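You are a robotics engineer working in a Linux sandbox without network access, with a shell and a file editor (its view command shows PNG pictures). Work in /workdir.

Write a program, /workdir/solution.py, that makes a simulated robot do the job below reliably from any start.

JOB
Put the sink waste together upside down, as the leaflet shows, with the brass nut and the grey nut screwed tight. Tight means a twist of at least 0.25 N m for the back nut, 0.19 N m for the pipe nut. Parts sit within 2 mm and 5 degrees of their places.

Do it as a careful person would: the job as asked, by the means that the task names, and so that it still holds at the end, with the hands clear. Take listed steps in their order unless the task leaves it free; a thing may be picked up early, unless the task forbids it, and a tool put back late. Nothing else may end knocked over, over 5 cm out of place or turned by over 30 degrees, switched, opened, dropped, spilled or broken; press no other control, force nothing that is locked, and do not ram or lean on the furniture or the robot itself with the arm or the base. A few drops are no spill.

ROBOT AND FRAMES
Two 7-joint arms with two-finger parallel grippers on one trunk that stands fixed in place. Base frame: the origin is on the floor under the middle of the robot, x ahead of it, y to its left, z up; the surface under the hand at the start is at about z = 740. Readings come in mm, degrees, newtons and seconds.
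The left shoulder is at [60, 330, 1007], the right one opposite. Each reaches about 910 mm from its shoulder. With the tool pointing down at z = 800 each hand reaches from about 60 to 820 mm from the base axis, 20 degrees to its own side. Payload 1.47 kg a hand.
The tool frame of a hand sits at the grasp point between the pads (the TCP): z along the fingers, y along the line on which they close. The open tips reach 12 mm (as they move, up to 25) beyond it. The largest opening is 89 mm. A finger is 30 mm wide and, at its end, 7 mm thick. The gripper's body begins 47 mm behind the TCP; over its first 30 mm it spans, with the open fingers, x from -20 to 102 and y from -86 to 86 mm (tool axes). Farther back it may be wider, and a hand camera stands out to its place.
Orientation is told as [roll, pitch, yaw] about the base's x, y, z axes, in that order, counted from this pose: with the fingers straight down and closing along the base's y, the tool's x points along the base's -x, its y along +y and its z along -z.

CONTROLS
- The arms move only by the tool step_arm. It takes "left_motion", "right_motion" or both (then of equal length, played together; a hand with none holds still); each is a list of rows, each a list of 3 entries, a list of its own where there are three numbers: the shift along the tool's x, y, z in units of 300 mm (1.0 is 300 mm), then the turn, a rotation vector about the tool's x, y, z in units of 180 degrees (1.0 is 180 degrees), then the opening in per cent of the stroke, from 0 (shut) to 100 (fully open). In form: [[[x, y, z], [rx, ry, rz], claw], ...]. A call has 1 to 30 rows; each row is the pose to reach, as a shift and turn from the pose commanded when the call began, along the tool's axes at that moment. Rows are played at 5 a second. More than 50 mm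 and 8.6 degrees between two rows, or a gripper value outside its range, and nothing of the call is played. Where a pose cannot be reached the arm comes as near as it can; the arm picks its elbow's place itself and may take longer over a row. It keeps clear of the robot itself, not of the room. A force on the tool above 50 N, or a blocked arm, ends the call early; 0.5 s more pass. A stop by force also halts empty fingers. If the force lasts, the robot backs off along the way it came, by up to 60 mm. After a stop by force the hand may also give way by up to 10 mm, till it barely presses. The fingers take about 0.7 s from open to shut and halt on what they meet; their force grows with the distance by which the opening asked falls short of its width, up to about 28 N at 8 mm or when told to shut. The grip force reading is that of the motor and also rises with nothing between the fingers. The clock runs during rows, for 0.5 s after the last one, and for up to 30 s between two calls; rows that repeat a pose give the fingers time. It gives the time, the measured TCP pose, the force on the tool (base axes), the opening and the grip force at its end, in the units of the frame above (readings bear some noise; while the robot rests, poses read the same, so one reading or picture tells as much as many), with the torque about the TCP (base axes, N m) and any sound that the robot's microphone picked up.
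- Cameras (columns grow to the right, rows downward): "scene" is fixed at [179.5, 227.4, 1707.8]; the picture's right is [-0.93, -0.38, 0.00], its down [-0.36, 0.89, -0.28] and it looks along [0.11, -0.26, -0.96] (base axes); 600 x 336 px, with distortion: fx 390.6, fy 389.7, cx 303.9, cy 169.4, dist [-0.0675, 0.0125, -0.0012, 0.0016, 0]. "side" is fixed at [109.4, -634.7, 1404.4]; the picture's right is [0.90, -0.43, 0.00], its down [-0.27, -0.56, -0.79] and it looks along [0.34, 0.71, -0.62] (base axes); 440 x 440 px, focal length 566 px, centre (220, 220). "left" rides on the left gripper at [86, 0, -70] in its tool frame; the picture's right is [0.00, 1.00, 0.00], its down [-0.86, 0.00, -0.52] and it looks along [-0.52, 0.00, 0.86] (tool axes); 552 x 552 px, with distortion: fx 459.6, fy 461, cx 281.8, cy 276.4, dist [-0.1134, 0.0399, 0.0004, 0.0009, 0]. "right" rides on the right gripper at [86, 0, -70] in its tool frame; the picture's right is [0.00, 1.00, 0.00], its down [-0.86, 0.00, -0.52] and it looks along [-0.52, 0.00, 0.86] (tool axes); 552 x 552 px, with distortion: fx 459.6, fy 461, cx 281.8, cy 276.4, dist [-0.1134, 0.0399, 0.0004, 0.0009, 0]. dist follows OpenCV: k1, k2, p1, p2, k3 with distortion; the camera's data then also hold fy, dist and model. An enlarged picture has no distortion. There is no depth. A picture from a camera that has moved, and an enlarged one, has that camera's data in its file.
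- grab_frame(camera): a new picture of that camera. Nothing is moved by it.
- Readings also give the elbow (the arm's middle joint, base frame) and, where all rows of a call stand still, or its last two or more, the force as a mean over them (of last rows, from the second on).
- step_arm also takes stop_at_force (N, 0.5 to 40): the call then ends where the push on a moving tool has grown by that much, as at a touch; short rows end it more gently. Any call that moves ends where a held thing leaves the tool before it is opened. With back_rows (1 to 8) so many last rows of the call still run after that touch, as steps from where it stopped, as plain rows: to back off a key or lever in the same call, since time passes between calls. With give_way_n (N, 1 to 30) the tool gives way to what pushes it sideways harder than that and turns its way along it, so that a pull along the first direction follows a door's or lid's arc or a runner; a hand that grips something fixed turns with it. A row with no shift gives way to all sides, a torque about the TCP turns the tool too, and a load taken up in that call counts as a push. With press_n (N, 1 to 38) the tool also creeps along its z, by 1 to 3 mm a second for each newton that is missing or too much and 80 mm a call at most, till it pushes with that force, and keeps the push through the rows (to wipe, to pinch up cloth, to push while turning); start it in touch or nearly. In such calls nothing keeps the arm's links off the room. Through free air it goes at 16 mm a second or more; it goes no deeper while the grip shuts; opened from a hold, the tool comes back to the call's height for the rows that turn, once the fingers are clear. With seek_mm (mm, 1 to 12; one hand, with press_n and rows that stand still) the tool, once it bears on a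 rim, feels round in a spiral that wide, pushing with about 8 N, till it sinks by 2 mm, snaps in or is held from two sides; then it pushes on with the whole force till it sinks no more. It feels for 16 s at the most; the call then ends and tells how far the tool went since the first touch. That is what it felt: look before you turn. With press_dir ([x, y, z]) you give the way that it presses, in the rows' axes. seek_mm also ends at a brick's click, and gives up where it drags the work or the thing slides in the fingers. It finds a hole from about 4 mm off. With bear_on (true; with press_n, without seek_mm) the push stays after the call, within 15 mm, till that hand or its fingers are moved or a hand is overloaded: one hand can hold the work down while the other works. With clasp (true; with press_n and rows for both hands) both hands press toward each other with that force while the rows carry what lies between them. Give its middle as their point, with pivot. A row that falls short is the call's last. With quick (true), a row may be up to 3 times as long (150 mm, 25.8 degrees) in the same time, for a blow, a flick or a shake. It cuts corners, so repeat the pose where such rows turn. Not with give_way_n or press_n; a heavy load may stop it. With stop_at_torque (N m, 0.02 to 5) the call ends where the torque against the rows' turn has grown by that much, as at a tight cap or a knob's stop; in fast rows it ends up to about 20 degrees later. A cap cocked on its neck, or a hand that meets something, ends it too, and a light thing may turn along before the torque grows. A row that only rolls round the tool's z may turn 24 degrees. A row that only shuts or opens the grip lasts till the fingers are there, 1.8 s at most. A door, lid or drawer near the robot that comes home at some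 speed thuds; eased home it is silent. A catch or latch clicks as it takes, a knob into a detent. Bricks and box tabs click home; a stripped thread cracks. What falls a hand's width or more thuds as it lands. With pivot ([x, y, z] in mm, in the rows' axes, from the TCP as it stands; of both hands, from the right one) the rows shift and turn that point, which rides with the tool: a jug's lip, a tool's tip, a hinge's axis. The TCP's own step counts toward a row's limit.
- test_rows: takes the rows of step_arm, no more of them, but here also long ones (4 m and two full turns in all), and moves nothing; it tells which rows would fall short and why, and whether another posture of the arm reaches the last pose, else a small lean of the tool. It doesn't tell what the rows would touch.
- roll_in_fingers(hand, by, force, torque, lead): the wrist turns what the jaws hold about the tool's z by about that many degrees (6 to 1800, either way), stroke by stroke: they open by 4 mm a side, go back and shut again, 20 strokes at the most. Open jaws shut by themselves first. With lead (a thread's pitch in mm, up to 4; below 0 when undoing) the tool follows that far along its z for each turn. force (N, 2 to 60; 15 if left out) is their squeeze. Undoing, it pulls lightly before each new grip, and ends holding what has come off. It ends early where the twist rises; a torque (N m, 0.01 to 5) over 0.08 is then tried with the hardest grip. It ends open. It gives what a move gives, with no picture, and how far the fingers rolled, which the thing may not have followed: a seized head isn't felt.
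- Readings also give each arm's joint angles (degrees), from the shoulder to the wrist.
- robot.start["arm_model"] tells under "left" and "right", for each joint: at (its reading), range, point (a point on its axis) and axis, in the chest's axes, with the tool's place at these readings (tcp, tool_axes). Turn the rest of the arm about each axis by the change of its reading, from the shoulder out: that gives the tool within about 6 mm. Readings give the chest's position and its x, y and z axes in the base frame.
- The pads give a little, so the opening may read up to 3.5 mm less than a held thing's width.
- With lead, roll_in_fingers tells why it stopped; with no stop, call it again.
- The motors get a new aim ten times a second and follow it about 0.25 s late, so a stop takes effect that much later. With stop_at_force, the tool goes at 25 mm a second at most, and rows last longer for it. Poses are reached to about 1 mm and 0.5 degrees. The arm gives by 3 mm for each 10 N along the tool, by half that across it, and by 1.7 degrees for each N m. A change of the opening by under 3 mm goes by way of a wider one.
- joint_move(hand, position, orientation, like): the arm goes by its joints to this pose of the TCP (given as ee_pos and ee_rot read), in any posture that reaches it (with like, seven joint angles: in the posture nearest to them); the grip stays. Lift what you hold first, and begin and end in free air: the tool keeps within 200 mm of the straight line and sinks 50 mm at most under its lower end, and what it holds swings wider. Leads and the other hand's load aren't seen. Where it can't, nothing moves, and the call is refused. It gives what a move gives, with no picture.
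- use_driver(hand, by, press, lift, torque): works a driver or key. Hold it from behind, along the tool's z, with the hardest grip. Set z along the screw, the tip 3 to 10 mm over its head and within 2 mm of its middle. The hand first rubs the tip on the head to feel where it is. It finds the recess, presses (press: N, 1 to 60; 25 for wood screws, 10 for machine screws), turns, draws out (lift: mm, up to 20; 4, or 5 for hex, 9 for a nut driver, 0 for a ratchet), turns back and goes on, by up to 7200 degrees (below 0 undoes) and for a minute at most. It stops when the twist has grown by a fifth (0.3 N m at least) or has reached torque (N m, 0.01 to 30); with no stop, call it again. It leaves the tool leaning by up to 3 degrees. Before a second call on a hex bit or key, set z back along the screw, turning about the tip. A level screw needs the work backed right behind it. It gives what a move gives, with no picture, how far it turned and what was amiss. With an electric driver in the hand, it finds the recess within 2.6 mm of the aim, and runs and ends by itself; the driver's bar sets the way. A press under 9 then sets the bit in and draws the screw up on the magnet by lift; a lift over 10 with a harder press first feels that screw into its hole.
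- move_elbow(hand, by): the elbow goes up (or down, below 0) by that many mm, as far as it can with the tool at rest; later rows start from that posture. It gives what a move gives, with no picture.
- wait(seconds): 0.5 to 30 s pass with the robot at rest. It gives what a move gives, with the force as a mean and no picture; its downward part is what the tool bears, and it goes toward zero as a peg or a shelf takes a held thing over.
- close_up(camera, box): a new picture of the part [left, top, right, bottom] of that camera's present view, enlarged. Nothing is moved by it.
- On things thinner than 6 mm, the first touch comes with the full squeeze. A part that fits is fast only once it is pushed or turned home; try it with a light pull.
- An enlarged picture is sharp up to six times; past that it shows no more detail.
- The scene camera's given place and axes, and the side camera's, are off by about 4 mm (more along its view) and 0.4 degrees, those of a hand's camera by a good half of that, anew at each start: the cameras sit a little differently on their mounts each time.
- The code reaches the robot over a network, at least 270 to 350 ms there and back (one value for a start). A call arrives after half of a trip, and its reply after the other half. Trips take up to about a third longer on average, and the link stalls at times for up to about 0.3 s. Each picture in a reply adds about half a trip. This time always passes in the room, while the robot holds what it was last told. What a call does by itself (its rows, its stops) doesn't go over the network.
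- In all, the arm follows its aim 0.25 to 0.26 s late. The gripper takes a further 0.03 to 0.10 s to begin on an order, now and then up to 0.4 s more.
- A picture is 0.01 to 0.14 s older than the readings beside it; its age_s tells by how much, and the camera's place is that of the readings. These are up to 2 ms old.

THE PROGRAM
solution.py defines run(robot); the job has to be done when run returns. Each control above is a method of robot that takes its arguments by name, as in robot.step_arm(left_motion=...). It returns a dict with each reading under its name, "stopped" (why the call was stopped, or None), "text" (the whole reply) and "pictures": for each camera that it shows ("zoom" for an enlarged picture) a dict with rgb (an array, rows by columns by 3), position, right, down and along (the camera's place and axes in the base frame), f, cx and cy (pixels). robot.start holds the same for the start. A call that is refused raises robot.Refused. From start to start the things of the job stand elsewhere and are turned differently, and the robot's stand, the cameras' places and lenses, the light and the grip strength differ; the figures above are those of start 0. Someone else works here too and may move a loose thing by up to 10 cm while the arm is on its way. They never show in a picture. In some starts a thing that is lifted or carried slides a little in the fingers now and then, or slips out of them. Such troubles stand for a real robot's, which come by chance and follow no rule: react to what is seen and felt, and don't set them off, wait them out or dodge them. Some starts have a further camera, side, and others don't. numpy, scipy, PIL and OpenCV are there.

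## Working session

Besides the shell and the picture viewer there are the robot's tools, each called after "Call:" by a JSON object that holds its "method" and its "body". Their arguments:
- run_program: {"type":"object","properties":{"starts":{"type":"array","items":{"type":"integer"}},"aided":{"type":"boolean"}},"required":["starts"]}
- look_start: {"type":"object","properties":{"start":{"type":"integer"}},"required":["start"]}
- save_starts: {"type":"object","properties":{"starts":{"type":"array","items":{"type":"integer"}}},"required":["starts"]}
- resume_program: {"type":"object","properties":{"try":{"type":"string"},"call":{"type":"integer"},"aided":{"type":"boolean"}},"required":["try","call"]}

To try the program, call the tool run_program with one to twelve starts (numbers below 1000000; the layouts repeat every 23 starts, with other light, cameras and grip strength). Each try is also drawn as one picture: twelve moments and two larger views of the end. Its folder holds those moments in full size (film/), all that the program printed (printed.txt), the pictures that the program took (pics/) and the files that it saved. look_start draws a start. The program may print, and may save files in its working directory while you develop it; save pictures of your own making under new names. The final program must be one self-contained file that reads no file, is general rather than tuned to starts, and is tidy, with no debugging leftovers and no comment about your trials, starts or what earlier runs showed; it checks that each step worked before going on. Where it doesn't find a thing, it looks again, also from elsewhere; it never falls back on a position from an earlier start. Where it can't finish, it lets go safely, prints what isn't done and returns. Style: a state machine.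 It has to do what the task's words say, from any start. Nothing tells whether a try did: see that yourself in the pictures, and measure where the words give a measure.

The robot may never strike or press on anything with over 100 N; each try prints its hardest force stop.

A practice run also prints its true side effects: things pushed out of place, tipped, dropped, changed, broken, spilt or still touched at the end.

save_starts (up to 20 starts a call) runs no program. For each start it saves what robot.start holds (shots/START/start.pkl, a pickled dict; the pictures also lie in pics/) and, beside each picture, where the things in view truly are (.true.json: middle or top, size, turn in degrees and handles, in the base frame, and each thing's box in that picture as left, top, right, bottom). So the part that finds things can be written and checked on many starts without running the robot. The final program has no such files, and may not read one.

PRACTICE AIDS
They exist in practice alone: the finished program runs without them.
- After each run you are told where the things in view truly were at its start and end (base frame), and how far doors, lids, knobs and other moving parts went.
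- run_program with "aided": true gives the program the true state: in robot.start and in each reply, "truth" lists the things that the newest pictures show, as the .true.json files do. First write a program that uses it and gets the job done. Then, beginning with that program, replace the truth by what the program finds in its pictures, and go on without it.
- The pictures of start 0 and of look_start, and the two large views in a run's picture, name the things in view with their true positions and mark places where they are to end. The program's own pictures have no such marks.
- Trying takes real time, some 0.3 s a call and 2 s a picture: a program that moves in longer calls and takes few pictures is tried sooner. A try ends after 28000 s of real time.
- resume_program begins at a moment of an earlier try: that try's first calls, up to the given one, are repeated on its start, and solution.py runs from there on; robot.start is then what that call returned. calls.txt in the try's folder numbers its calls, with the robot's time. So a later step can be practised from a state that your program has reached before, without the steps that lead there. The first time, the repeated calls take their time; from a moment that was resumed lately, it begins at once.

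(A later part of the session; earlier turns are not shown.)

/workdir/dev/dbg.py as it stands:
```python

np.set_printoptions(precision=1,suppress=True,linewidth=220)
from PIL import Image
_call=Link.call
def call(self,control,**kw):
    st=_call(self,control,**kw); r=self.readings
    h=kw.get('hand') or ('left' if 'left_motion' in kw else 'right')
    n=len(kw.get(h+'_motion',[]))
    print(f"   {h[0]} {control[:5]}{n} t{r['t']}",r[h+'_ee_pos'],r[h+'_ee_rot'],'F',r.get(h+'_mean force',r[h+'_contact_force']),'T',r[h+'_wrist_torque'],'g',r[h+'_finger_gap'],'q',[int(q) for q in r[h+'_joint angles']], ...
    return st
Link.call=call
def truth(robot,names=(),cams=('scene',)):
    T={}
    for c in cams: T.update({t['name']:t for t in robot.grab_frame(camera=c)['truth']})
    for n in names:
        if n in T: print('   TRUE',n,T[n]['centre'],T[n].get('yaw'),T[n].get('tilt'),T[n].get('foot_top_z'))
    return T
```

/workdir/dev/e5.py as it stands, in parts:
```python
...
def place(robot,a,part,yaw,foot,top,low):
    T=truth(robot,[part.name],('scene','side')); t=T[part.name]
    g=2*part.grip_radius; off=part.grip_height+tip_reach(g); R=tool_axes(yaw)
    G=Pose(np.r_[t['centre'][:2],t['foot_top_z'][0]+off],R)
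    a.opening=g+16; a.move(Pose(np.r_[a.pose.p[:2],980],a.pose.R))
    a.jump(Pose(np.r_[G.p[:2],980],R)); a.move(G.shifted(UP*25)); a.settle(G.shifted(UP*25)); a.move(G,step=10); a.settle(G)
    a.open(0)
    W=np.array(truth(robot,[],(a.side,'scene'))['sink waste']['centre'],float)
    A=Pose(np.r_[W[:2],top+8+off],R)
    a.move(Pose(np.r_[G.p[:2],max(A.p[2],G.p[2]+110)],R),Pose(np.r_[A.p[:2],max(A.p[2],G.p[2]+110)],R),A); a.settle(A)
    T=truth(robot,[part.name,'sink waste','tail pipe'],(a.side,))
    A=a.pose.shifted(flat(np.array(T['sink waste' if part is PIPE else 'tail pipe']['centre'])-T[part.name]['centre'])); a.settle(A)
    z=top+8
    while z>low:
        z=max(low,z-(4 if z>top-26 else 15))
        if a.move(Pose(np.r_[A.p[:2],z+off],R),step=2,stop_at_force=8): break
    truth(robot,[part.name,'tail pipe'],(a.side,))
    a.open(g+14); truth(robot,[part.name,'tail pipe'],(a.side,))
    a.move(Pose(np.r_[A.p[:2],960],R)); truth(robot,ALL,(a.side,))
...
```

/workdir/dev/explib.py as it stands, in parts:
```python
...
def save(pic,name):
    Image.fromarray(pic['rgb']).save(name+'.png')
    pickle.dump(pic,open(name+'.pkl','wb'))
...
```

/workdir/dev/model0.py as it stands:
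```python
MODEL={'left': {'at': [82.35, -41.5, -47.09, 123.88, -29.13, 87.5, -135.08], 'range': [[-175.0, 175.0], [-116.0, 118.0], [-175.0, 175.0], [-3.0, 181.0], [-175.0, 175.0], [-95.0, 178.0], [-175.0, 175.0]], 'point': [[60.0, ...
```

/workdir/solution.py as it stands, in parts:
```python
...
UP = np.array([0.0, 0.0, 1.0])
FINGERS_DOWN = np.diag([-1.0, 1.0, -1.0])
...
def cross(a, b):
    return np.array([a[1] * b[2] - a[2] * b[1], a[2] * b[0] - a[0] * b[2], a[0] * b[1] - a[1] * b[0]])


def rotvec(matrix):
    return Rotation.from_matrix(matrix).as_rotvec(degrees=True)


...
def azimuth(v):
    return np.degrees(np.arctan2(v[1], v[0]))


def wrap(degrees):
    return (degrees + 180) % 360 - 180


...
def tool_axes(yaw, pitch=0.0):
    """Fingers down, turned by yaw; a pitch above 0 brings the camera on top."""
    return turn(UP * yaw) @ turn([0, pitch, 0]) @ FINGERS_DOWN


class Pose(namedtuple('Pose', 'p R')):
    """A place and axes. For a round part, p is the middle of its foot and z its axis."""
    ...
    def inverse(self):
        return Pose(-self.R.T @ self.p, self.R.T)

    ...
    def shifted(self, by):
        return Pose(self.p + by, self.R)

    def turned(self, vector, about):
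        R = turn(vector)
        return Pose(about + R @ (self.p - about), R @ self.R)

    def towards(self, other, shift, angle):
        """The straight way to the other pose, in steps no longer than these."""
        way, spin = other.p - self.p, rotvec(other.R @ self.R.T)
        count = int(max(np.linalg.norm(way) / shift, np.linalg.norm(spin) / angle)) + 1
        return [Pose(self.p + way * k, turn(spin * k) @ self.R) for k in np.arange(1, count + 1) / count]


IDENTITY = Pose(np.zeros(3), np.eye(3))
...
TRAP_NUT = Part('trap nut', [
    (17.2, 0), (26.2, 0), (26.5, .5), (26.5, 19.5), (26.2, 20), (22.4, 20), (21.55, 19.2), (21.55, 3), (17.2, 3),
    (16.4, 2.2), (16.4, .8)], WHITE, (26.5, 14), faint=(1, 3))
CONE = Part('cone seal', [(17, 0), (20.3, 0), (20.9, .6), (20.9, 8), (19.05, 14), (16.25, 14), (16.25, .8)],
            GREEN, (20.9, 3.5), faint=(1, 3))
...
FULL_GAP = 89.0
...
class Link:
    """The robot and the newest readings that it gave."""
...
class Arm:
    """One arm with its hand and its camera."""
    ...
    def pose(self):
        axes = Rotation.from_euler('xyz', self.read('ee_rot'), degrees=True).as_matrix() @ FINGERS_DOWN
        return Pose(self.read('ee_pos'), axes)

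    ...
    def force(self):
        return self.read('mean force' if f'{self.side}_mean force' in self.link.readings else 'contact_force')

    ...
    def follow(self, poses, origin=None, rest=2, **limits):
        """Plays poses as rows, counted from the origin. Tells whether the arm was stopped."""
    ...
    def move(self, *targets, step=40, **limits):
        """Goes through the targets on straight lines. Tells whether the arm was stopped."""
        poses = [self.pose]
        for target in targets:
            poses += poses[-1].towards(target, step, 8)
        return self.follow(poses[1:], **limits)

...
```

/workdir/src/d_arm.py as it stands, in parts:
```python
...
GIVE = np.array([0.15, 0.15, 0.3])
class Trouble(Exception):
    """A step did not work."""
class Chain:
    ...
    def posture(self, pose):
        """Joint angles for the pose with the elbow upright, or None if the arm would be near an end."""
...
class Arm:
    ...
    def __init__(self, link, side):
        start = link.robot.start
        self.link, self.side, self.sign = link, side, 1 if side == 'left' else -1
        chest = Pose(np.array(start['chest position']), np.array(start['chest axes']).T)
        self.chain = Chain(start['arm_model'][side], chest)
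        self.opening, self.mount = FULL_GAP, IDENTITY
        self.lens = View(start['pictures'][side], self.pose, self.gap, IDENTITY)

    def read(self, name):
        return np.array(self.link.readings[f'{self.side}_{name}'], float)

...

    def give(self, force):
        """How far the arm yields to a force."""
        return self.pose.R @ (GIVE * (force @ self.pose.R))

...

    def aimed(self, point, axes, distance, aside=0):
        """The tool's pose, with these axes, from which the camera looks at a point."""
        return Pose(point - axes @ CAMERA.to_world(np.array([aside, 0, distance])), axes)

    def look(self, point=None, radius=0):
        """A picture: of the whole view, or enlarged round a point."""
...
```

```bash
cd /workdir; cut -c1-175 runs/021_start0/printed.txt | sed -n 1,48p; tail -2 runs/021_start0/calls.txt
```

```text
   l joint0 t490.5 [330.3, 400.0, 1049.8] [0.0, -0.1, 89.7] F [0.6, 1.0, 0.0] T [0.0, -0.06, -0.03] g 47.6 q [-16, -39, 1, 137, 0, 82, -105]  
   TRUE tail pipe [374.0, -183.0, 795.0] 45.0 0 [748.0, 843.0]
   r step_5 t493.4 [330.3, -420.4, 979.7] [0.1, 0.2, -59.9] F [0.32, -0.28, -0.18] T [0.03, 0.04, 0.0] g 48.2 q [13, -42, -25, 147, -17, 73, -121]  
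   r joint0 t495.7 [374.1, -182.1, 980.0] [0.1, 0.1, -90.1] F [0.8, 0.0, 1.1] T [0.01, 0.02, 0.02] g 48.2 q [24, -24, 0, 138, 0, 65, -65]  
   r step_5 t497.6 [373.1, -184.1, 862.5] [-0.2, 0.0, -90.0] F [0.46, -0.14, -0.59] T [0.0, 0.01, 0.0] g 48.2 q [24, -14, 0, 150, 0, 43, -65]  
   r step_3 t499.0 [375.1, -183.4, 862.5] [-0.2, 0.0, -90.1] F [0.22, 0.01, 0.18] T [-0.02, 0.02, -0.03] g 48.2 q [24, -14, 0, 150, 0, 43, -65]  
   r step_3 t500.4 [373.7, -182.9, 862.8] [0.3, 0.2, -90.0] F [0.07, -0.07, 0.17] T [0.0, 0.03, 0.01] g 48.2 q [24, -14, 0, 151, 0, 43, -65]  
   r step_5 t502.3 [374.3, -183.1, 836.5] [0.2, -0.2, -89.7] F [0.12, 0.01, 0.03] T [0.01, -0.01, 0.0] g 48.2 q [24, -10, 1, 152, 0, 38, -65]  
   r step_3 t503.7 [373.6, -183.5, 838.2] [-0.3, -0.4, -90.2] F [-0.01, -0.14, -0.29] T [-0.04, 0.0, -0.01] g 48.2 q [24, -10, 1, 152, 0, 39, -64]  
   r step_3 t505.3 [373.6, -182.0, 836.7] [0.0, 0.2, -90.2] F [0.26, 0.0, 0.06] T [-0.01, -0.01, 0.01] g 48.2 q [24, -10, 1, 152, 0, 38, -65]  
   r step_3 t506.7 [374.5, -183.2, 837.9] [0.0, 0.2, -89.7] F [-0.02, 0.01, 0.16] T [-0.01, 0.0, -0.01] g 48.2 q [24, -10, 0, 152, 0, 38, -65]  
   r step_4 t508.6 [374.5, -183.3, 837.9] [0.0, 0.2, -89.7] F [0.06, -0.03, 0.23] T [-0.02, -0.02, -0.02] g 32.2 q [24, -10, 0, 152, 0, 38, -65]  
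   r step_11 t512.7 [376.7, -26.2, 898.7] [0.2, -0.2, -90.2] F [-0.03, 0.03, -0.78] T [0.06, 0.0, 0.01] g 32.2 q [30, 0, 13, 129, 0, 51, -45]  
   r step_3 t514.1 [377.2, -27.0, 899.7] [0.0, 0.2, -89.7] F [0.01, 0.18, -0.2] T [0.03, 0.02, 0.0] g 32.2 q [30, -1, 13, 130, 0, 51, -47]  
   TRUE tail pipe [377.0, -27.0, 858.0] 45.0 0 [810.0, 905.0]
   TRUE sink waste [377.0, -27.0, 771.0] -168.0 0 [748.0, 794.0]
   TRUE tail pipe [377.0, -27.0, 858.0] 45.0 0 [810.0, 905.0]
   r step_5 t516.4 [377.2, -27.3, 895.0] [0.0, 0.2, -90.2] F [0.07, 0.07, -0.36] T [0.0, 0.05, -0.01] g 32.2 q [30, 0, 13, 130, 0, 50, -46]  
   r step_4 t518.1 [376.8, -27.4, 891.2] [0.2, -0.3, -90.2] F [0.18, -0.13, -0.36] T [-0.03, -0.02, -0.04] g 32.2 q [30, 0, 13, 130, 0, 49, -45]  
   r step_4 t519.8 [377.6, -26.8, 887.8] [-0.5, 0.1, -89.7] F [-0.01, -0.09, -0.34] T [0.07, 0.01, -0.01] g 32.2 q [30, 0, 13, 130, 0, 49, -47]  
   r step_5 t521.7 [377.5, -27.0, 886.0] [0.3, -0.1, -90.2] F [0.18, -0.75, 3.73] T [-0.04, 0.06, 0.0] g 32.2 q [30, 0, 13, 131, 0, 48, -45]  
   r step_4 t523.5 [377.9, -26.9, 886.0] [0.0, -0.2, -89.8] F [-1.02, -2.83, 10.93] T [-0.03, 0.02, 0.01] g 32.2 q [30, 0, 13, 130, 0, 49, -46] stopped in row 4 (right hand): 
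   TRUE tail pipe [378.0, -26.0, 844.0] 45.0 0 [796.0, 891.0]
   TRUE tail pipe [378.0, -26.0, 844.0] 45.0 0 [796.0, 891.0]
   r step_4 t525.8 [378.2, -26.7, 885.9] [0.1, -0.1, -89.9] F [-0.01, 0.23, 0.25] T [0.02, 0.0, 0.0] g 45.9 q [30, 0, 13, 130, 0, 48, -46]  
   TRUE tail pipe [378.0, -27.0, 843.0] 45.0 0 [796.0, 891.0]
   TRUE tail pipe [378.0, -27.0, 843.0] 45.0 0 [796.0, 891.0]
   r step_4 t528.0 [377.0, -27.3, 960.0] [0.1, -0.1, -89.9] F [-0.54, -0.09, 0.58] T [-0.04, -0.02, 0.0] g 45.9 q [30, -5, 13, 124, 1, 61, -47]  
   TRUE sink waste [377.0, -27.0, 771.0] -168.0 0 [748.0, 794.0]
   TRUE collar seal [377.0, -27.0, 794.0] 45.0 0 [787.0, 802.0]
   TRUE tail pipe [378.0, -27.0, 843.0] 45.0 0 [796.0, 891.0]
   TRUE pipe nut [480.0, -29.0, 761.0] 148.0 0 [748.0, 774.0]
   TRUE trap nut [247.0, -183.0, 750.0] -47.0 0 [740.0, 760.0]
   TRUE cone seal [322.0, 90.0, 755.0] 125.0 0 [748.0, 762.0]
   TRUE pipe nut [480.0, -29.0, 761.0] 148.0 0 [748.0, 774.0]
   r step_3 t531.0 [377.0, -27.6, 979.6] [0.1, -0.1, -89.9] F [-0.19, 0.06, 0.15] T [0.01, 0.03, 0.03] g 68.9 q [30, -6, 13, 121, 1, 64, -47]  
   r joint0 t533.6 [480.5, -29.1, 980.0] [-0.3, 0.0, -179.8] F [0.6, 0.1, 0.4] T [0.02, -0.01, -0.01] g 68.9 q [34, 8, 1, 104, 0, 66, 35]  
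   r step_7 t536.0 [479.3, -30.2, 812.5] [0.4, 0.0, 179.8] F [0.59, 0.13, -0.37] T [-0.04, 0.02, -0.01] g 68.9 q [34, 20, 1, 117, -1, 42, 36]  
   r step_3 t537.4 [479.7, -28.9, 812.8] [-0.1, -0.2, 179.8] F [0.13, 0.18, -0.25] T [-0.01, 0.02, 0.0] g 68.9 q [33, 21, 1, 117, 0, 42, 36]  
   r step_5 t539.3 [480.3, -28.7, 787.8] [-0.2, 0.2, -179.7] F [0.23, -0.06, 0.09] T [0.01, -0.03, 0.01] g 68.9 q [33, 23, 1, 117, -1, 38, 36]  
   r step_4 t541.3 [480.3, -28.7, 787.9] [-0.3, 0.2, -179.7] F [0.14, -0.03, -0.04] T [-0.01, 0.0, 0.01] g 52.8 q [33, 23, 1, 117, -1, 38, 36]  
   r step_10 t545.3 [377.8, -26.3, 937.8] [0.2, 0.0, 179.9] F [-0.33, -0.16, -0.19] T [-0.01, -0.02, 0.01] g 52.8 q [37, -3, 6, 126, 0, 57, 43]  
   r step_3 t546.8 [376.4, -26.9, 937.4] [0.2, 0.0, 179.9] F [0.05, -0.17, 0.07] T [0.01, -0.01, -0.01] g 52.8 q [37, -4, 6, 126, 0, 57, 43]  
   r step_3 t548.2 [377.2, -26.6, 938.9] [0.2, 0.0, 179.9] F [-0.04, -0.12, -0.12] T [0.02, -0.01, 0.0] g 52.8 q [37, -3, 6, 126, 0, 57, 43]  
   r step_3 t549.7 [377.8, -27.8, 937.6] [-0.3, -0.1, -179.6] F [-0.04, 0.16, -0.34] T [-0.01, -0.01, 0.01] g 52.8 q [37, -4, 6, 126, 0, 57, 42]  
   TRUE pipe nut [378.0, -28.0, 911.0] 148.0 1 [897.0, 924.0]
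   TRUE sink waste [377.0, -26.0, 771.0] -168.0 0 [748.0, 794.0]
   TRUE tail pipe [378.0, -27.0, 843.0] 45.0 0 [796.0, 891.0]
332 586.4 s step_arm
333 586.7 s grab_frame
```

```bash
cd /workdir; cat > dev/e6.py <<'EOF'
def run(robot):
    link=Link(robot); robot.start['arm_model']=MODEL; robot.start['pictures']={s:robot.grab_frame(camera=s)['pictures'][s] for s in ('left','right')}
    link.call('wait',seconds=.5)
    a=Arm(link,'right'); rng=np.random.default_rng(0)
    C=a.pose
    Link.call=_call
    for k in range(12):
        d=rng.normal(size=3)*[1,1,1]*(0.7 if k<6 else 3)
        p0=a.pose; N=C.shifted(d); a.follow([N],origin=C,rest=2); C=N
        print('cmd',d.round(2),'moved',(a.pose.p-p0.p).round(2),'err',(a.pose.p-C.p).round(2),rotvec(a.pose.R@C.R.T).round(2))
        if k%3==0:
            a.follow([C],origin=C,rest=2); print('      still err',(a.pose.p-C.p).round(2),rotvec(a.pose.R@C.R.T).round(2))
    for gain,rot in ((1,1),(1,0),(.6,0),(.4,0)):
        E=[]
        for k in range(8):
            T=Pose(np.array([380,-60,960.])+rng.normal(size=3)*[30,30,10],tool_axes(180+rng.normal()*20)); a.move(T); e=[]
            for i in range(4):
                m=T.p-a.pose.p; e.append(np.linalg.norm(m[:2]))
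                if i<3 and e[-1]>0.4: a.follow([Pose(a.pose.p+gain*m,T.R if rot else a.pose.R)])
            E.append(e)
        print(gain,rot,np.array2string(np.array(E).T,precision=2))
EOF
cat src/[a-d]_*.py dev/dbg.py dev/model0.py dev/e6.py | sed 's/precision=1,suppress/precision=2,suppress/' > solution.py
```

```text
(no output)
```

Call:
{"method": "resume_program", "body": {"try": "021_start0", "call": 333, "aided": true}}

```text
start 0: the program ran to its end; ended at 744 s after 96 calls; force stops 0; side effects: none; picture: runs/022_start0/film.png
truly, at the start (base frame, mm): rubber washer middle [430.0, 175.0, 758.0], turned -90.0 degrees; fibre washer middle [335.0, 175.0, 758.0], turned -90.0 degrees; collar seal middle [236.0, 165.0, 747.0], turned 45.0 degrees; tail pipe middle [373.0, -180.0, 795.0], turned 45.0 degrees; trap nut middle [247.0, -183.0, 750.0], turned -47.0 degrees; cone seal middle [321.0, 93.0, 755.0], turned 125.0 degrees; back nut middle [425.0, 87.0, 755.0], turned -90.0 degrees; pipe nut middle [479.0, -26.0, 761.0], turned 149.0 degrees; teal cloth middle [383.0, 334.0, 758.0]; sink waste middle [380.0, -10.0, 771.0], turned -90.0 degrees; parts board middle [380.0, -10.0, 748.0], turned -90.0 degrees; leaflet middle [667.0, -12.0, 873.0], turned -91.0 degrees; orange towel middle [624.0, 346.0, 760.0]; linen tray middle [480.0, -390.0, 763.0], turned -90.0 degrees
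truly, at the end (base frame, mm): rubber washer middle [377.0, -27.0, 753.0], turned -170.0 degrees; fibre washer middle [378.0, -27.0, 758.0], turned -172.0 degrees; collar seal middle [377.0, -27.0, 794.0], turned 45.0 degrees; tail pipe middle [378.0, -27.0, 843.0], turned 45.0 degrees; trap nut middle [247.0, -183.0, 750.0], turned -47.0 degrees; cone seal middle [322.0, 90.0, 755.0], turned 125.0 degrees; back nut middle [377.0, -27.0, 767.0], turned -174.0 degrees; pipe nut middle [377.0, -27.0, 805.0], turned 146.0 degrees; sink waste middle [377.0, -27.0, 771.0], turned -168.0 degrees; parts board middle [381.0, -13.0, 748.0], turned -90.0 degrees; leaflet middle [667.0, -12.0, 873.0], turned -91.0 degrees; teal cloth middle [383.0, 334.0, 758.0]; linen tray middle [480.0, -390.0, 763.0], turned -90.0 degrees; orange towel middle [624.0, 346.0, 760.0]
   r wait0 t589.1 [377.1, -26.7, 959.3] [0.0, 0.1, 179.9] F [0.06, -0.19, 0.09] T [0.0, 0.03, 0.05] g 67.3 q [36, -5, 7, 124, 0, 61, 43]  
cmd [ 0.09 -0.09  0.45] moved [ 0.2 -1.   1.1] err [ 0.11 -0.91  0.65] [0. 0. 0.]
      still err [ 0.11 -0.91  0.65] [0. 0. 0.]
cmd [ 0.07 -0.37  0.25] moved [0. 0. 0.] err [ 0.04 -0.53  0.4 ] [0. 0. 0.]
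cmd [ 0.91  0.66 -0.49] moved [ 1.   0.3 -0.2] err [ 0.13 -0.9   0.69] [0. 0. 0.]
cmd [-0.89 -0.44  0.03] moved [-0.4 -0.2 -0.5] err [ 0.61 -0.66  0.16] [0. 0. 0.]
      still err [ 0.61 -0.66  0.16] [0. 0. 0.]
cmd [-1.63 -0.15 -0.87] moved [-1.9 -0.5 -0.9] err [ 0.34 -1.01  0.13] [0. 0. 0.]
cmd [-0.51 -0.38 -0.22] moved [-0.8 -0.6  0.2] err [ 0.05 -1.23  0.56] [0. 0. 0.]
cmd [ 1.23  3.13 -0.39] moved [ 1.5  3.5 -0.3] err [ 0.32 -0.85  0.64] [0. 0. 0.]
      still err [ 0.32 -0.95  0.64] [0. 0. 0.]
cmd [ 4.1  -2.    1.05] moved [ 3.8 -2.   1.1] err [ 0.02 -0.96  0.69] [0. 0. 0.]
cmd [ 2.71  0.28 -2.23] moved [ 3.   0.4 -2.4] err [ 0.31 -0.84  0.52] [0. 0. 0.]
cmd [-2.77 -1.37  0.66] moved [-2.6 -1.1  0.9] err [ 0.47 -0.57  0.76] [0. 0. 0.]
      still err [ 0.47 -0.57  0.76] [0. 0. 0.]
cmd [-3.03 -0.63 -0.48] moved [-3.4 -1.1 -0.5] err [ 0.1  -1.04  0.73] [0. 0. 0.]
cmd [1.62 0.64 1.07] moved [1.9 1.  0.8] err [ 0.38 -0.68  0.47] [0. 0. 0.]
1 1 [[0.62 0.67 0.89 0.57 0.25 0.47 0.23 0.67]
 [0.37 0.53 0.7  0.65 0.25 0.22 0.23 0.38]
 [0.37 0.58 0.73 0.93 0.25 0.22 0.23 0.38]
 [0.37 0.98 0.32 0.65 0.25 0.22 0.23 0.38]]
1 0 [[0.9  0.35 0.29 0.84 0.28 0.87 0.87 0.49]
 [0.73 0.35 0.29 0.31 0.28 0.58 0.16 0.49]
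 [0.3  0.35 0.29 0.31 0.28 0.54 0.16 0.79]
 [0.3  0.35 0.29 0.31 0.28 0.74 0.16 0.49]]
0.6 0 [[0.92 0.72 1.24 0.37 0.7  0.98 1.17 0.34]
 [0.73 0.62 0.13 0.37 0.48 0.35 0.5  0.34]
 [0.55 0.56 0.13 0.37 0.38 0.35 0.1  0.34]
 [0.6  0.56 0.13 0.37 0.38 0.35 0.1  0.34]]
0.4 0 [[0.5  0.86 0.91 0.42 1.16 0.31 0.21 0.23]
 [0.7  1.   1.01 0.32 1.21 0.31 0.21 0.23]
 [0.84 0.31 0.59 0.32 0.4  0.31 0.21 0.23]
 [0.7  0.31 0.42 0.32 0.4  0.31 0.21 0.23]]
```

```bash
cd /workdir; python3 - <<'EOF'
s=open('src/d_arm.py').read()
a=s.index('    def give(self, force):'); b=s.index('    def aimed(self')
s=s[:a]+'''    def twist(self, centre):
        """The torque on the tool about the upright axis through a point."""
        return self.read('wrist_torque')[2] + cross(self.pose.p - centre, self.force)[2] / 1000

    def follow(self, poses, rest=2, **limits):
        """Plays poses as rows. Tells whether the arm was stopped."""
        poses = poses + poses[-1:] * rest
        for rows in np.array_split(np.arange(len(poses)), len(poses) // 30 + 1):
            steps = [self.aim.inverse() @ poses[k] for k in rows]
            motion = [[list(step.p / 300), list(rotvec(step.R) / 180), 100 * min(self.opening / FULL_GAP, 1)]
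                      for step in steps]
            if self.link.call('step_arm', **{self.side + '_motion': motion}, **limits):
                self.aim = self.pose
                return True
            self.aim = poses[rows[-1]]
        return False

    def move(self, *targets, step=40, angle=8, **limits):
        """Goes through the targets on straight lines. Tells whether the arm was stopped."""
        poses = [self.aim]
        for target in targets:
            poses += poses[-1].towards(target, step, angle)
        return self.follow(poses[1:], **limits)

    def settle(self, within=0.5):
        """In free air, takes out what is left between the pose that was asked for and the measured one."""
        target = self.aim
        for _ in range(3):
            miss, askew = self.pose.p - target.p, np.linalg.norm(rotvec(self.pose.R @ target.R.T)) > 0.6
            if np.linalg.norm(miss) < within and not askew:
                return
            self.aim = Pose(self.pose.p - 0.4 * np.clip(miss, -1, 1), self.pose.R if askew else target.R)
            self.move(target, step=20)
        if np.linalg.norm(self.pose.p - target.p) > 4:
            self.aim = self.pose
            raise Trouble(f'the {self.side} arm does not get to its place')

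    def jump(self, target):
        """Goes by the joints, which also sets the elbow upright again."""
        joints = self.chain.posture(target)
        if joints is None:
            raise Trouble(f'the {self.side} arm does not reach its place')
        angles = Rotation.from_matrix(target.R @ FINGERS_DOWN).as_euler('xyz', degrees=True)
        if self.link.call('joint_move', hand=self.side, position=list(target.p), orientation=list(angles),
                          like=list(joints)):
            self.aim = self.pose
            raise Trouble(f'the {self.side} arm was stopped on its way')
        self.aim = target

    def open(self, opening):
        self.opening = opening
        self.follow([self.aim], rest=3)

    def bear(self, newtons):
        """Presses straight down with that force, and with none sideways."""
        for _ in range(4):
            excess = self.force - UP * newtons
            if np.abs(excess).max() < 1.5:
                return
            self.move(self.aim.shifted(self.aim.R @ (GIVE * (excess @ self.aim.R))), step=3, rest=3)

'''+s[b:]
s=s.replace("self.opening, self.mount = FULL_GAP, IDENTITY","self.aim, self.opening, self.mount = self.pose, FULL_GAP, IDENTITY")
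s=s.replace("def aimed(self","def facing(self")
open('src/d_arm.py','w').write(s)
EOF
cat > dev/e7.py <<'EOF'
def run(robot):
    link=Link(robot); robot.start['arm_model']=MODEL; robot.start['pictures']={s:robot.grab_frame(camera=s)['pictures'][s] for s in ('left','right')}
    link.call('wait',seconds=.5)
    a=Arm(link,'right')
    N=['pipe nut','sink waste','tail pipe']
    T=truth(robot,N,('right',)); c=np.array(T['pipe nut']['centre'],float)
    def grip(yaw,c):
        R=tool_axes(yaw,43); return Pose(c+UP*3-R@[0,0,12],R)
    G=grip(-15,c); a.opening=67
    a.jump(G.shifted(UP*170)); a.move(G.shifted(UP*20),stop_at_force=8); a.settle(); a.move(G,step=5,stop_at_force=8); a.settle()
    v=a.look(c,60); Image.fromarray(v.rgb).save('g0.png'); Image.fromarray(robot.grab_frame(camera='side')['pictures']['side']['rgb']).save('g1.png')
    for k in range(22):
        a.open(0); a.bear(14)
        st=a.follow([a.aim.turned(-UP*t,c).shifted(-UP*2.4*t/360) for t in np.linspace(0,105,15)[1:]],stop_at_torque=0.1)
        print('STROKE',k,st,'%.2f'%a.twist(c))
        a.bear(0); a.open(67)
        T=truth(robot,N,('right',)); c[2]=T['pipe nut']['centre'][2]
        y=azimuth(-a.aim.R[:,0])
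        a.follow([grip(t,c) for t in np.linspace(y,-15,int(abs(y+15)/7.5)+2)]); a.settle()
        if st: break
EOF
cat src/[a-d]_*.py dev/dbg.py dev/model0.py dev/e7.py > solution.py
```

```text
(no output)
```

Call:
{"method": "resume_program", "body": {"try": "021_start0", "call": 333, "aided": true}}

```text
start 0: the program ran to its end; ended at 1025 s after 225 calls; force stops 0; side effects: none; picture: runs/023_start0/film.png
truly, at the start (base frame, mm): rubber washer middle [430.0, 175.0, 758.0], turned -90.0 degrees; fibre washer middle [335.0, 175.0, 758.0], turned -90.0 degrees; collar seal middle [236.0, 165.0, 747.0], turned 45.0 degrees; tail pipe middle [373.0, -180.0, 795.0], turned 45.0 degrees; trap nut middle [247.0, -183.0, 750.0], turned -47.0 degrees; cone seal middle [321.0, 93.0, 755.0], turned 125.0 degrees; back nut middle [425.0, 87.0, 755.0], turned -90.0 degrees; pipe nut middle [479.0, -26.0, 761.0], turned 149.0 degrees; teal cloth middle [383.0, 334.0, 758.0]; sink waste middle [380.0, -10.0, 771.0], turned -90.0 degrees; parts board middle [380.0, -10.0, 748.0], turned -90.0 degrees; leaflet middle [667.0, -12.0, 873.0], turned -91.0 degrees; orange towel middle [624.0, 346.0, 760.0]; linen tray middle [480.0, -390.0, 763.0], turned -90.0 degrees
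truly, at the end (base frame, mm): rubber washer middle [378.0, -25.0, 753.0], turned 147.0 degrees; fibre washer middle [379.0, -25.0, 758.0], turned 145.0 degrees; tail pipe middle [379.0, -25.0, 843.0], turned 2.0 degrees; trap nut middle [247.0, -183.0, 750.0], turned -47.0 degrees; cone seal middle [322.0, 91.0, 755.0], turned 125.0 degrees; back nut middle [379.0, -25.0, 767.0], turned 143.0 degrees; pipe nut middle [379.0, -25.0, 796.0], turned 118.0 degrees; sink waste middle [379.0, -25.0, 771.0], turned 149.0 degrees; parts board middle [381.0, -11.0, 748.0], turned -90.0 degrees; leaflet middle [667.0, -12.0, 873.0], turned -91.0 degrees; teal cloth middle [383.0, 334.0, 758.0]; linen tray middle [480.0, -390.0, 763.0], turned -90.0 degrees; orange towel middle [624.0, 346.0, 760.0]
.2] F [0.19, 0.0, -0.14] T [-0.01, 0.02, -0.01] g 67.3 q [19, 32, 10, 105, 23, 77, -147]  
   r step_3 t996.3 [384.7, -29.4, 808.9] [-0.3, 42.9, -15.2] F [0.51, -0.27, 0.14] T [0.04, 0.01, 0.0] g 67.3 q [19, 31, 10, 105, 23, 77, -147]  
   r step_4 t998.2 [384.9, -28.9, 809.3] [0.0, 42.8, -15.0] F [0.04, 0.39, 0.53] T [-0.02, -0.01, -0.02] g 52.6 q [19, 31, 10, 105, 24, 77, -147]  
   r step_5 t1000.0 [384.9, -28.9, 809.3] [0.0, 42.8, -14.9] F [-0.23, -0.71, 7.01] T [-0.06, 0.02, -0.02] g 52.6 q [19, 31, 10, 105, 24, 77, -147]  
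   r step_4 t1001.6 [384.8, -28.9, 809.1] [0.0, 42.9, -15.0] F [-1.51, -3.44, 12.11] T [-0.05, 0.12, 0.06] g 52.6 q [19, 31, 10, 105, 23, 77, -147]  
   r step_4 t1003.3 [384.7, -29.0, 809.1] [0.1, 42.8, -14.9] F [-0.03, -0.84, 11.45] T [-0.09, 0.11, 0.0] g 52.6 q [19, 31, 10, 105, 24, 77, -147]  
   r step_4 t1004.9 [384.8, -28.9, 809.1] [0.1, 42.8, -14.9] F [-0.8, -1.62, 14.05] T [-0.13, 0.12, -0.02] g 52.6 q [19, 31, 10, 105, 23, 77, -147]  
   r step_16 t1009.1 [374.9, -30.7, 808.2] [0.5, 43.7, -119.4] F [0.08, -1.54, 10.09] T [-0.02, -0.01, 0.04] g 52.6 q [24, 4, 19, 146, 140, 16, -156] stopped in row 16 (right hand): the torque grew by the amount asked; the commanded pose is now the measured one 
STROKE 13 True 0.04
   r step_4 t1010.8 [374.8, -31.6, 809.5] [0.5, 43.6, -119.5] F [-0.28, -0.06, -3.88] T [-0.04, 0.0, -0.03] g 52.6 q [23, 4, 19, 146, 140, 16, -155]  
   r step_4 t1013.1 [375.1, -31.3, 809.8] [0.5, 43.6, -119.5] F [-0.21, -0.06, 0.03] T [-0.02, 0.03, 0.03] g 52.6 q [23, 4, 19, 146, 140, 16, -155]  
   r step_4 t1015.7 [375.3, -31.2, 809.9] [0.5, 43.7, -119.5] F [-0.22, 0.16, -0.48] T [0.01, -0.02, -0.01] g 67.2 q [23, 4, 19, 146, 140, 16, -155]  
   TRUE pipe nut [379.0, -25.0, 796.0] 118.0 0 [783.0, 809.0]
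   TRUE sink waste [379.0, -25.0, 771.0] 149.0 0 [748.0, 794.0]
   TRUE tail pipe [379.0, -25.0, 843.0] 2.0 0 [796.0, 891.0]
   r step_17 t1020.5 [385.4, -29.2, 808.1] [0.1, 42.9, -15.1] F [0.04, -0.33, 0.07] T [0.02, 0.01, 0.01] g 67.2 q [17, 32, 13, 105, 22, 76, -146]  
   r step_3 t1022.0 [385.4, -29.3, 808.1] [0.1, 42.9, -15.1] F [-0.04, 0.36, 0.15] T [-0.04, -0.01, 0.01] g 67.2 q [17, 32, 13, 105, 22, 76, -146]  
   r step_3 t1023.5 [385.4, -29.3, 808.1] [0.1, 42.9, -15.1] F [0.18, 0.18, 0.4] T [-0.03, -0.01, 0.02] g 67.2 q [17, 32, 13, 105, 22, 76, -146]  
   r step_3 t1024.9 [384.0, -28.8, 807.1] [0.1, 42.9, -15.1] F [-0.03, 0.07, -0.07] T [-0.01, -0.03, 0.01] g 67.2 q [17, 32, 13, 105, 22, 76, -146]
```

```bash
cd /workdir; f=runs/023_start0/printed.txt; grep -E 'STROKE|TRUE (pipe|sink)' $f | paste - - - | cut -c1-170; cut -c1-170 $f | sed -n 5,32p; grep -B1 STROKE $f | grep step | cut -c1-170; python3 -c "
from PIL import Image
a=Image.open('runs/023_start0/g0.png');b=Image.open('runs/023_start0/g1.png').resize((a.size[1],a.size[1]));M=Image.new('RGB',(a.size[0]+b.size[0],a.size[1]));M.paste(a,(0,0));M.paste(b,(a.size[0],0));M.save('view/m.png')"
```

```text
   TRUE pipe nut [377.0, -27.0, 805.0] 146.0 0 [792.0, 818.0]	   TRUE sink waste [377.0, -27.0, 771.0] -168.0 0 [748.0, 794.0]	STROKE 0 False -0.03
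   TRUE pipe nut [379.0, -25.0, 805.0] 42.0 0 [792.0, 818.0]	   TRUE sink waste [379.0, -25.0, 771.0] -171.0 0 [748.0, 794.0]	STROKE 1 False 0.02
   TRUE pipe nut [378.0, -27.0, 804.0] -63.0 0 [791.0, 817.0]	   TRUE sink waste [378.0, -27.0, 771.0] -172.0 0 [748.0, 794.0]	STROKE 2 False -0.04
   TRUE pipe nut [378.0, -26.0, 804.0] -168.0 0 [791.0, 817.0]	   TRUE sink waste [378.0, -26.0, 771.0] -174.0 0 [748.0, 794.0]	STROKE 3 False -0.02
   TRUE pipe nut [379.0, -26.0, 803.0] 87.0 0 [790.0, 816.0]	   TRUE sink waste [379.0, -26.0, 771.0] -176.0 0 [748.0, 794.0]	STROKE 4 False -0.02
   TRUE pipe nut [377.0, -28.0, 802.0] -18.0 0 [789.0, 815.0]	   TRUE sink waste [377.0, -28.0, 771.0] -177.0 0 [748.0, 794.0]	STROKE 5 False 0.05
   TRUE pipe nut [377.0, -26.0, 802.0] -123.0 0 [789.0, 815.0]	   TRUE sink waste [377.0, -26.0, 771.0] -179.0 0 [748.0, 794.0]	STROKE 6 False 0.03
   TRUE pipe nut [377.0, -26.0, 801.0] 133.0 0 [788.0, 814.0]	   TRUE sink waste [377.0, -26.0, 771.0] -180.0 0 [748.0, 794.0]	STROKE 7 False -0.01
   TRUE pipe nut [378.0, -25.0, 800.0] 28.0 0 [787.0, 813.0]	   TRUE sink waste [378.0, -25.0, 771.0] 177.0 0 [748.0, 794.0]	STROKE 8 False -0.04
   TRUE pipe nut [377.0, -26.0, 800.0] -77.0 0 [787.0, 813.0]	   TRUE sink waste [377.0, -26.0, 771.0] 174.0 0 [748.0, 794.0]	STROKE 9 False -0.06
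   TRUE pipe nut [378.0, -26.0, 799.0] 178.0 0 [786.0, 812.0]	   TRUE sink waste [378.0, -26.0, 771.0] 170.0 0 [748.0, 794.0]	STROKE 10 False 0.05
   TRUE pipe nut [378.0, -26.0, 798.0] 73.0 0 [785.0, 811.0]	   TRUE sink waste [378.0, -26.0, 771.0] 168.0 0 [748.0, 794.0]	STROKE 11 False -0.01
   TRUE pipe nut [377.0, -27.0, 798.0] -31.0 0 [785.0, 811.0]	   TRUE sink waste [377.0, -27.0, 771.0] 167.0 0 [748.0, 794.0]	STROKE 12 False 0.02
   TRUE pipe nut [378.0, -25.0, 797.0] -136.0 0 [784.0, 810.0]	   TRUE sink waste [378.0, -25.0, 771.0] 164.0 0 [748.0, 794.0]	STROKE 13 True 0.04
   TRUE pipe nut [379.0, -25.0, 796.0] 118.0 0 [783.0, 809.0]	   TRUE sink waste [379.0, -25.0, 771.0] 149.0 0 [748.0, 794.0]	
   r joint0 t594.3 [385.0, -29.3, 987.2] [0.0, 42.9, -14.9] F [-0.1, 0.0, -0.3] T [0.03, -0.01, 0.0] g 67.3 q [22, 18, 5, 94, 26, 100, -140]  
   r step_6 t601.5 [384.5, -30.0, 837.1] [-0.1, 42.9, -15.0] F [-0.24, 0.05, -0.04] T [0.01, 0.01, 0.01] g 67.3 q [25, 28, 3, 104, 26, 81, -148]  
   r step_3 t603.0 [385.3, -29.6, 837.2] [-0.1, 42.9, -15.0] F [0.02, 0.02, 0.11] T [0.03, 0.0, -0.02] g 67.3 q [25, 28, 3, 104, 26, 81, -148]  
   r step_3 t604.4 [385.0, -28.7, 836.3] [-0.1, 42.9, -15.0] F [-0.15, 0.08, 0.17] T [0.01, 0.01, 0.01] g 67.3 q [25, 28, 3, 104, 26, 81, -148]  
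   r step_3 t605.9 [385.0, -28.7, 836.3] [-0.1, 42.9, -15.0] F [-0.33, 0.3, -0.18] T [-0.06, -0.03, 0.03] g 67.3 q [25, 28, 3, 104, 26, 81, -148]  
   r step_7 t608.2 [385.5, -28.7, 817.0] [-0.1, 42.9, -15.0] F [0.2, 0.12, -0.13] T [0.02, 0.0, 0.03] g 67.3 q [25, 30, 3, 104, 26, 79, -149]  
   r step_3 t609.6 [385.4, -28.7, 817.0] [-0.1, 42.9, -15.0] F [-0.15, -0.07, 0.13] T [0.0, -0.01, 0.03] g 67.3 q [25, 30, 3, 104, 26, 79, -149]  
   r step_3 t611.1 [383.8, -29.3, 816.4] [-0.1, 42.9, -15.0] F [0.35, 0.06, -0.11] T [0.02, 0.02, -0.04] g 67.3 q [25, 30, 3, 105, 26, 79, -149]  
   r step_3 t612.5 [384.9, -28.8, 816.4] [-0.1, 42.9, -15.0] F [0.05, 0.19, 0.37] T [-0.01, 0.01, 0.01] g 67.3 q [25, 30, 3, 104, 26, 79, -149]  
   r step_4 t616.4 [385.0, -28.6, 816.5] [-0.2, 42.9, -15.1] F [0.14, 0.09, 0.01] T [-0.04, 0.03, -0.02] g 53.7 q [25, 30, 3, 104, 26, 79, -149]  
   r step_5 t618.2 [385.0, -28.6, 816.5] [-0.1, 42.9, -15.0] F [-0.6, -0.86, 6.97] T [-0.07, 0.09, 0.0] g 53.7 q [25, 30, 3, 104, 26, 79, -149]  
   r step_4 t619.9 [385.0, -28.5, 816.5] [-0.2, 42.9, -15.1] F [-1.79, -3.35, 12.23] T [-0.08, 0.09, 0.0] g 53.7 q [25, 30, 3, 104, 26, 79, -149]  
   r step_4 t621.6 [385.0, -28.5, 816.5] [-0.1, 42.8, -15.0] F [0.26, -2.3, 11.37] T [-0.06, 0.11, 0.0] g 53.7 q [25, 30, 3, 104, 26, 79, -149]  
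   r step_4 t623.2 [385.0, -28.5, 816.5] [-0.1, 42.9, -15.0] F [-0.52, -1.22, 13.18] T [-0.1, 0.13, -0.01] g 53.7 q [25, 30, 3, 104, 26, 79, -149]  
   r step_16 t627.2 [375.8, -32.0, 815.7] [0.2, 43.6, -119.9] F [1.8, -2.83, 10.8] T [0.11, 0.05, -0.04] g 53.7 q [33, 3, 10, 146, 137, 16, -151]  
STROKE 0 False -0.03
   r step_4 t628.9 [374.9, -32.2, 815.5] [0.1, 43.5, -119.9] F [2.46, 0.34, 4.04] T [0.21, 0.02, -0.03] g 53.7 q [33, 2, 10, 147, 137, 16, -151]  
   r step_4 t630.6 [374.6, -32.3, 815.5] [0.1, 43.5, -119.8] F [2.18, 0.51, 2.75] T [0.26, -0.04, -0.08] g 53.7 q [33, 2, 10, 147, 137, 16, -151]  
   r step_4 t632.3 [374.6, -32.3, 815.5] [0.1, 43.5, -119.8] F [2.07, 0.71, 2.56] T [0.2, -0.06, -0.06] g 53.7 q [33, 2, 10, 147, 137, 16, -151]  
   r step_4 t633.9 [374.6, -32.4, 815.5] [0.1, 43.4, -119.8] F [2.06, 0.51, 2.95] T [0.19, -0.06, -0.06] g 53.7 q [33, 2, 10, 147, 137, 16, -150]  
   r step_4 t635.8 [373.4, -33.1, 814.5] [-0.3, 43.0, -120.1] F [0.31, -0.04, 0.26] T [-0.01, -0.02, 0.01] g 66.6 q [33, 2, 10, 147, 136, 15, -149]  
   TRUE pipe nut [379.0, -25.0, 805.0] 42.0 0 [792.0, 818.0]
   TRUE sink waste [379.0, -25.0, 771.0] -171.0 0 [748.0, 794.0]
   TRUE tail pipe [379.0, -25.0, 843.0] 43.0 0 [796.0, 891.0]
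   r step_18 t640.7 [385.3, -28.9, 816.3] [0.1, 43.1, -14.8] F [0.07, 0.13, -0.13] T [-0.01, 0.0, 0.02] g 66.6 q [25, 30, 3, 104, 27, 79, -149]  
   r step_3 t642.1 [384.5, -29.5, 816.8] [0.1, 43.1, -14.9] F [-0.16, 0.34, -0.13] T [0.02, 0.01, 0.01] g 66.6 q [25, 30, 3, 104, 27, 79, -149]  
   r step_3 t643.6 [384.5, -29.5, 816.8] [0.1, 43.1, -14.9] F [-0.07, 0.15, -0.04] T [0.01, 0.0, 0.01] g 66.6 q [25, 30, 3, 104, 27, 79, -149]  
   r step_3 t645.1 [385.2, -28.1, 816.9] [0.1, 43.1, -14.9] F [0.29, 0.21, 0.28] T [0.05, 0.02, 0.01] g 66.6 q [25, 30, 3, 104, 27, 79, -149]  
   r step_16 t627.2 [375.8, -32.0, 815.7] [0.2, 43.6, -119.9] F [1.8, -2.83, 10.8] T [0.11, 0.05, -0.04] g 53.7 q [33, 3, 10, 146, 137, 16, -151]  
   r step_16 t658.0 [376.2, -31.6, 816.2] [0.3, 43.7, -120.0] F [1.95, -2.73, 11.14] T [0.0, 0.01, 0.01] g 52.3 q [31, 3, 11, 146, 138, 16, -152]  
   r step_16 t688.8 [376.0, -32.1, 815.4] [0.4, 43.6, -120.1] F [2.59, -2.71, 11.03] T [0.17, 0.04, -0.06] g 53.6 q [30, 3, 12, 146, 138, 15, -152]  
   r step_16 t719.3 [375.6, -32.3, 815.5] [0.1, 43.5, -119.9] F [1.29, -2.0, 10.22] T [-0.05, -0.05, -0.03] g 53.2 q [30, 3, 13, 146, 137, 16, -151]  
   r step_16 t749.7 [375.7, -32.8, 814.6] [0.3, 43.7, -119.8] F [0.47, -2.83, 11.53] T [0.06, -0.26, -0.03] g 52.9 q [29, 3, 13, 146, 138, 16, -152]  
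   r step_16 t779.1 [375.7, -31.4, 812.4] [0.4, 43.8, -119.8] F [1.57, -3.18, 11.58] T [0.0, 0.02, 0.04] g 53.7 q [29, 3, 13, 146, 139, 16, -153]  
   r step_16 t808.2 [374.2, -32.9, 813.2] [0.1, 43.6, -120.1] F [1.48, -2.54, 10.69] T [0.05, -0.04, 0.01] g 53.0 q [28, 3, 14, 147, 138, 16, -152]  
   r step_16 t834.8 [375.3, -31.8, 811.6] [0.5, 43.7, -119.7] F [1.25, -2.38, 11.63] T [-0.06, -0.02, -0.02] g 52.8 q [28, 3, 14, 146, 139, 16, -154]  
   r step_16 t865.2 [375.2, -32.0, 811.2] [0.4, 43.7, -119.6] F [0.49, -2.12, 12.99] T [0.18, 0.01, -0.05] g 53.6 q [27, 3, 15, 146, 139, 16, -154]  
   r step_16 t894.7 [376.1, -31.9, 811.1] [0.2, 43.7, -119.8] F [-1.1, -4.45, 13.96] T [0.03, -0.05, -0.06] g 53.2 q [27, 4, 16, 146, 139, 16, -153]  
   r step_16 t924.1 [376.2, -31.0, 810.6] [0.5, 43.8, -119.6] F [1.22, -0.89, 9.72] T [-0.03, -0.25, 0.04] g 53.0 q [26, 4, 16, 146, 140, 16, -154]  
   r step_16 t952.0 [376.0, -31.8, 809.2] [0.3, 43.7, -120.0] F [1.88, -2.88, 11.38] T [-0.01, 0.07, -0.02] g 53.6 q [25, 4, 17, 146, 140, 16, -155]  
   r step_16 t978.4 [375.9, -31.4, 809.4] [0.2, 43.7, -119.8] F [1.27, -2.81, 10.97] T [-0.02, 0.0, 0.01] g 53.4 q [24, 4, 18, 146, 140, 16, -154]  
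   r step_16 t1009.1 [374.9, -30.7, 808.2] [0.5, 43.7, -119.4] F [0.08, -1.54, 10.09] T [-0.02, -0.01, 0.04] g 52.6 q [24, 4, 19, 146, 140, 16, -156] stopped in row 16 (r
```

View /workdir/view/m.png

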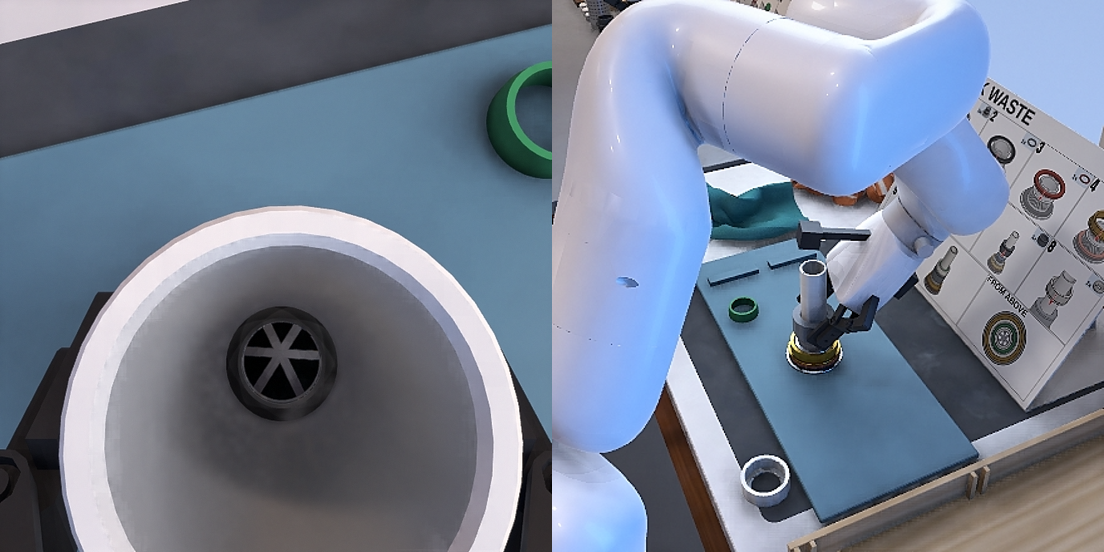

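```bash
cd /workdir; tail -1 runs/023_start0/calls.txt; python3 - <<'EOF'
s=open('dev/e5.py').read()
s=s[:s.index('def run(robot):')]
s+='''def run(robot):
    link=Link(robot); robot.start['arm_model']=MODEL; robot.start['pictures']={s:robot.grab_frame(camera=s)['pictures'][s] for s in ('left','right')}
    link.call('wait',seconds=.5)
    a=Arm(link,'right')
    N=['pipe nut','sink waste']
    T=truth(robot,N,('right',)); c=np.array(T['pipe nut']['centre'],float)
    def grip(yaw,c):
        R=tool_axes(yaw,43); return Pose(c+UP*3-R@[0,0,12],R)
    a.opening=67; a.move(grip(-40,c)); a.settle()
    for newtons,sweep in ((15,15),(25,15),(36,15),(36,15),(36,-8),(36,30)):
        a.open(0); a.bear(newtons); truth(robot,N,('right',))
        for k in range(abs(sweep)//3):
            a.follow([a.aim.turned(-UP*t*np.sign(sweep),c) for t in (1,2,3)])
            T=truth(robot,[],('right',))
            print('CURVE',newtons,'tool %.1f'%azimuth(-a.pose.R[:,0]),'twist %.2f'%a.twist(c),'Fz',a.force[2],'waste',T['sink waste']['yaw'],'rel',wrap(T['sink waste']['yaw']-T['pipe nut']['yaw']))
        a.bear(0); a.open(67)
        T=truth(robot,N,('right',)); print('CURVE released rel',wrap(T['sink waste']['yaw']-T['pipe nut']['yaw']))
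        a.move(grip(-40,c)); a.settle()
    a.move(a.aim.shifted(UP*170)); a.jump(Pose(np.array([380,-100,980.]),tool_axes(-90)))
    place(robot,a,TRAP_NUT,-90,809,891,810)
    place(robot,a,CONE,180,812,891,827)
    for k in range(3): link.call('wait',seconds=3); truth(robot,['cone seal'],('right',))
    Image.fromarray(a.look(c+UP*30,70).rgb).save('done.png')
'''
open('dev/e8.py','w').write(s)
EOF
cat src/[a-d]_*.py dev/dbg.py dev/model0.py dev/e8.py | sed -e 's/a.settle([A-Z][^;]*)\(;\|$\)/a.settle()\1/g' -e "s/\[part.name,'sink waste','tail pipe'\],(a.side,))/[part.name,'sink waste','tail pipe'],(a.side,))/" -e "s/-T\[part.name\]\['centre'\])); a.settle()/-T[part.name]['centre'])); a.move(A); a.settle()/" > solution.py; grep -n 'settle' solution.py | tail -8
```

```text
558 1024.9 s step_arm
659:    def settle(self, within=0.5):
736:    a.jump(Pose(np.r_[G.p[:2],980],R)); a.move(G.shifted(UP*25)); a.settle(); a.move(G,step=10); a.settle()
740:    a.move(Pose(np.r_[G.p[:2],max(A.p[2],G.p[2]+110)],R),Pose(np.r_[A.p[:2],max(A.p[2],G.p[2]+110)],R),A); a.settle()
742:    A=a.pose.shifted(flat(np.array(T['sink waste' if part is PIPE else 'tail pipe']['centre'])-T[part.name]['centre'])); a.move(A); a.settle()
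758:    a.opening=67; a.move(grip(-40,c)); a.settle()
767:        a.move(grip(-40,c)); a.settle()
```

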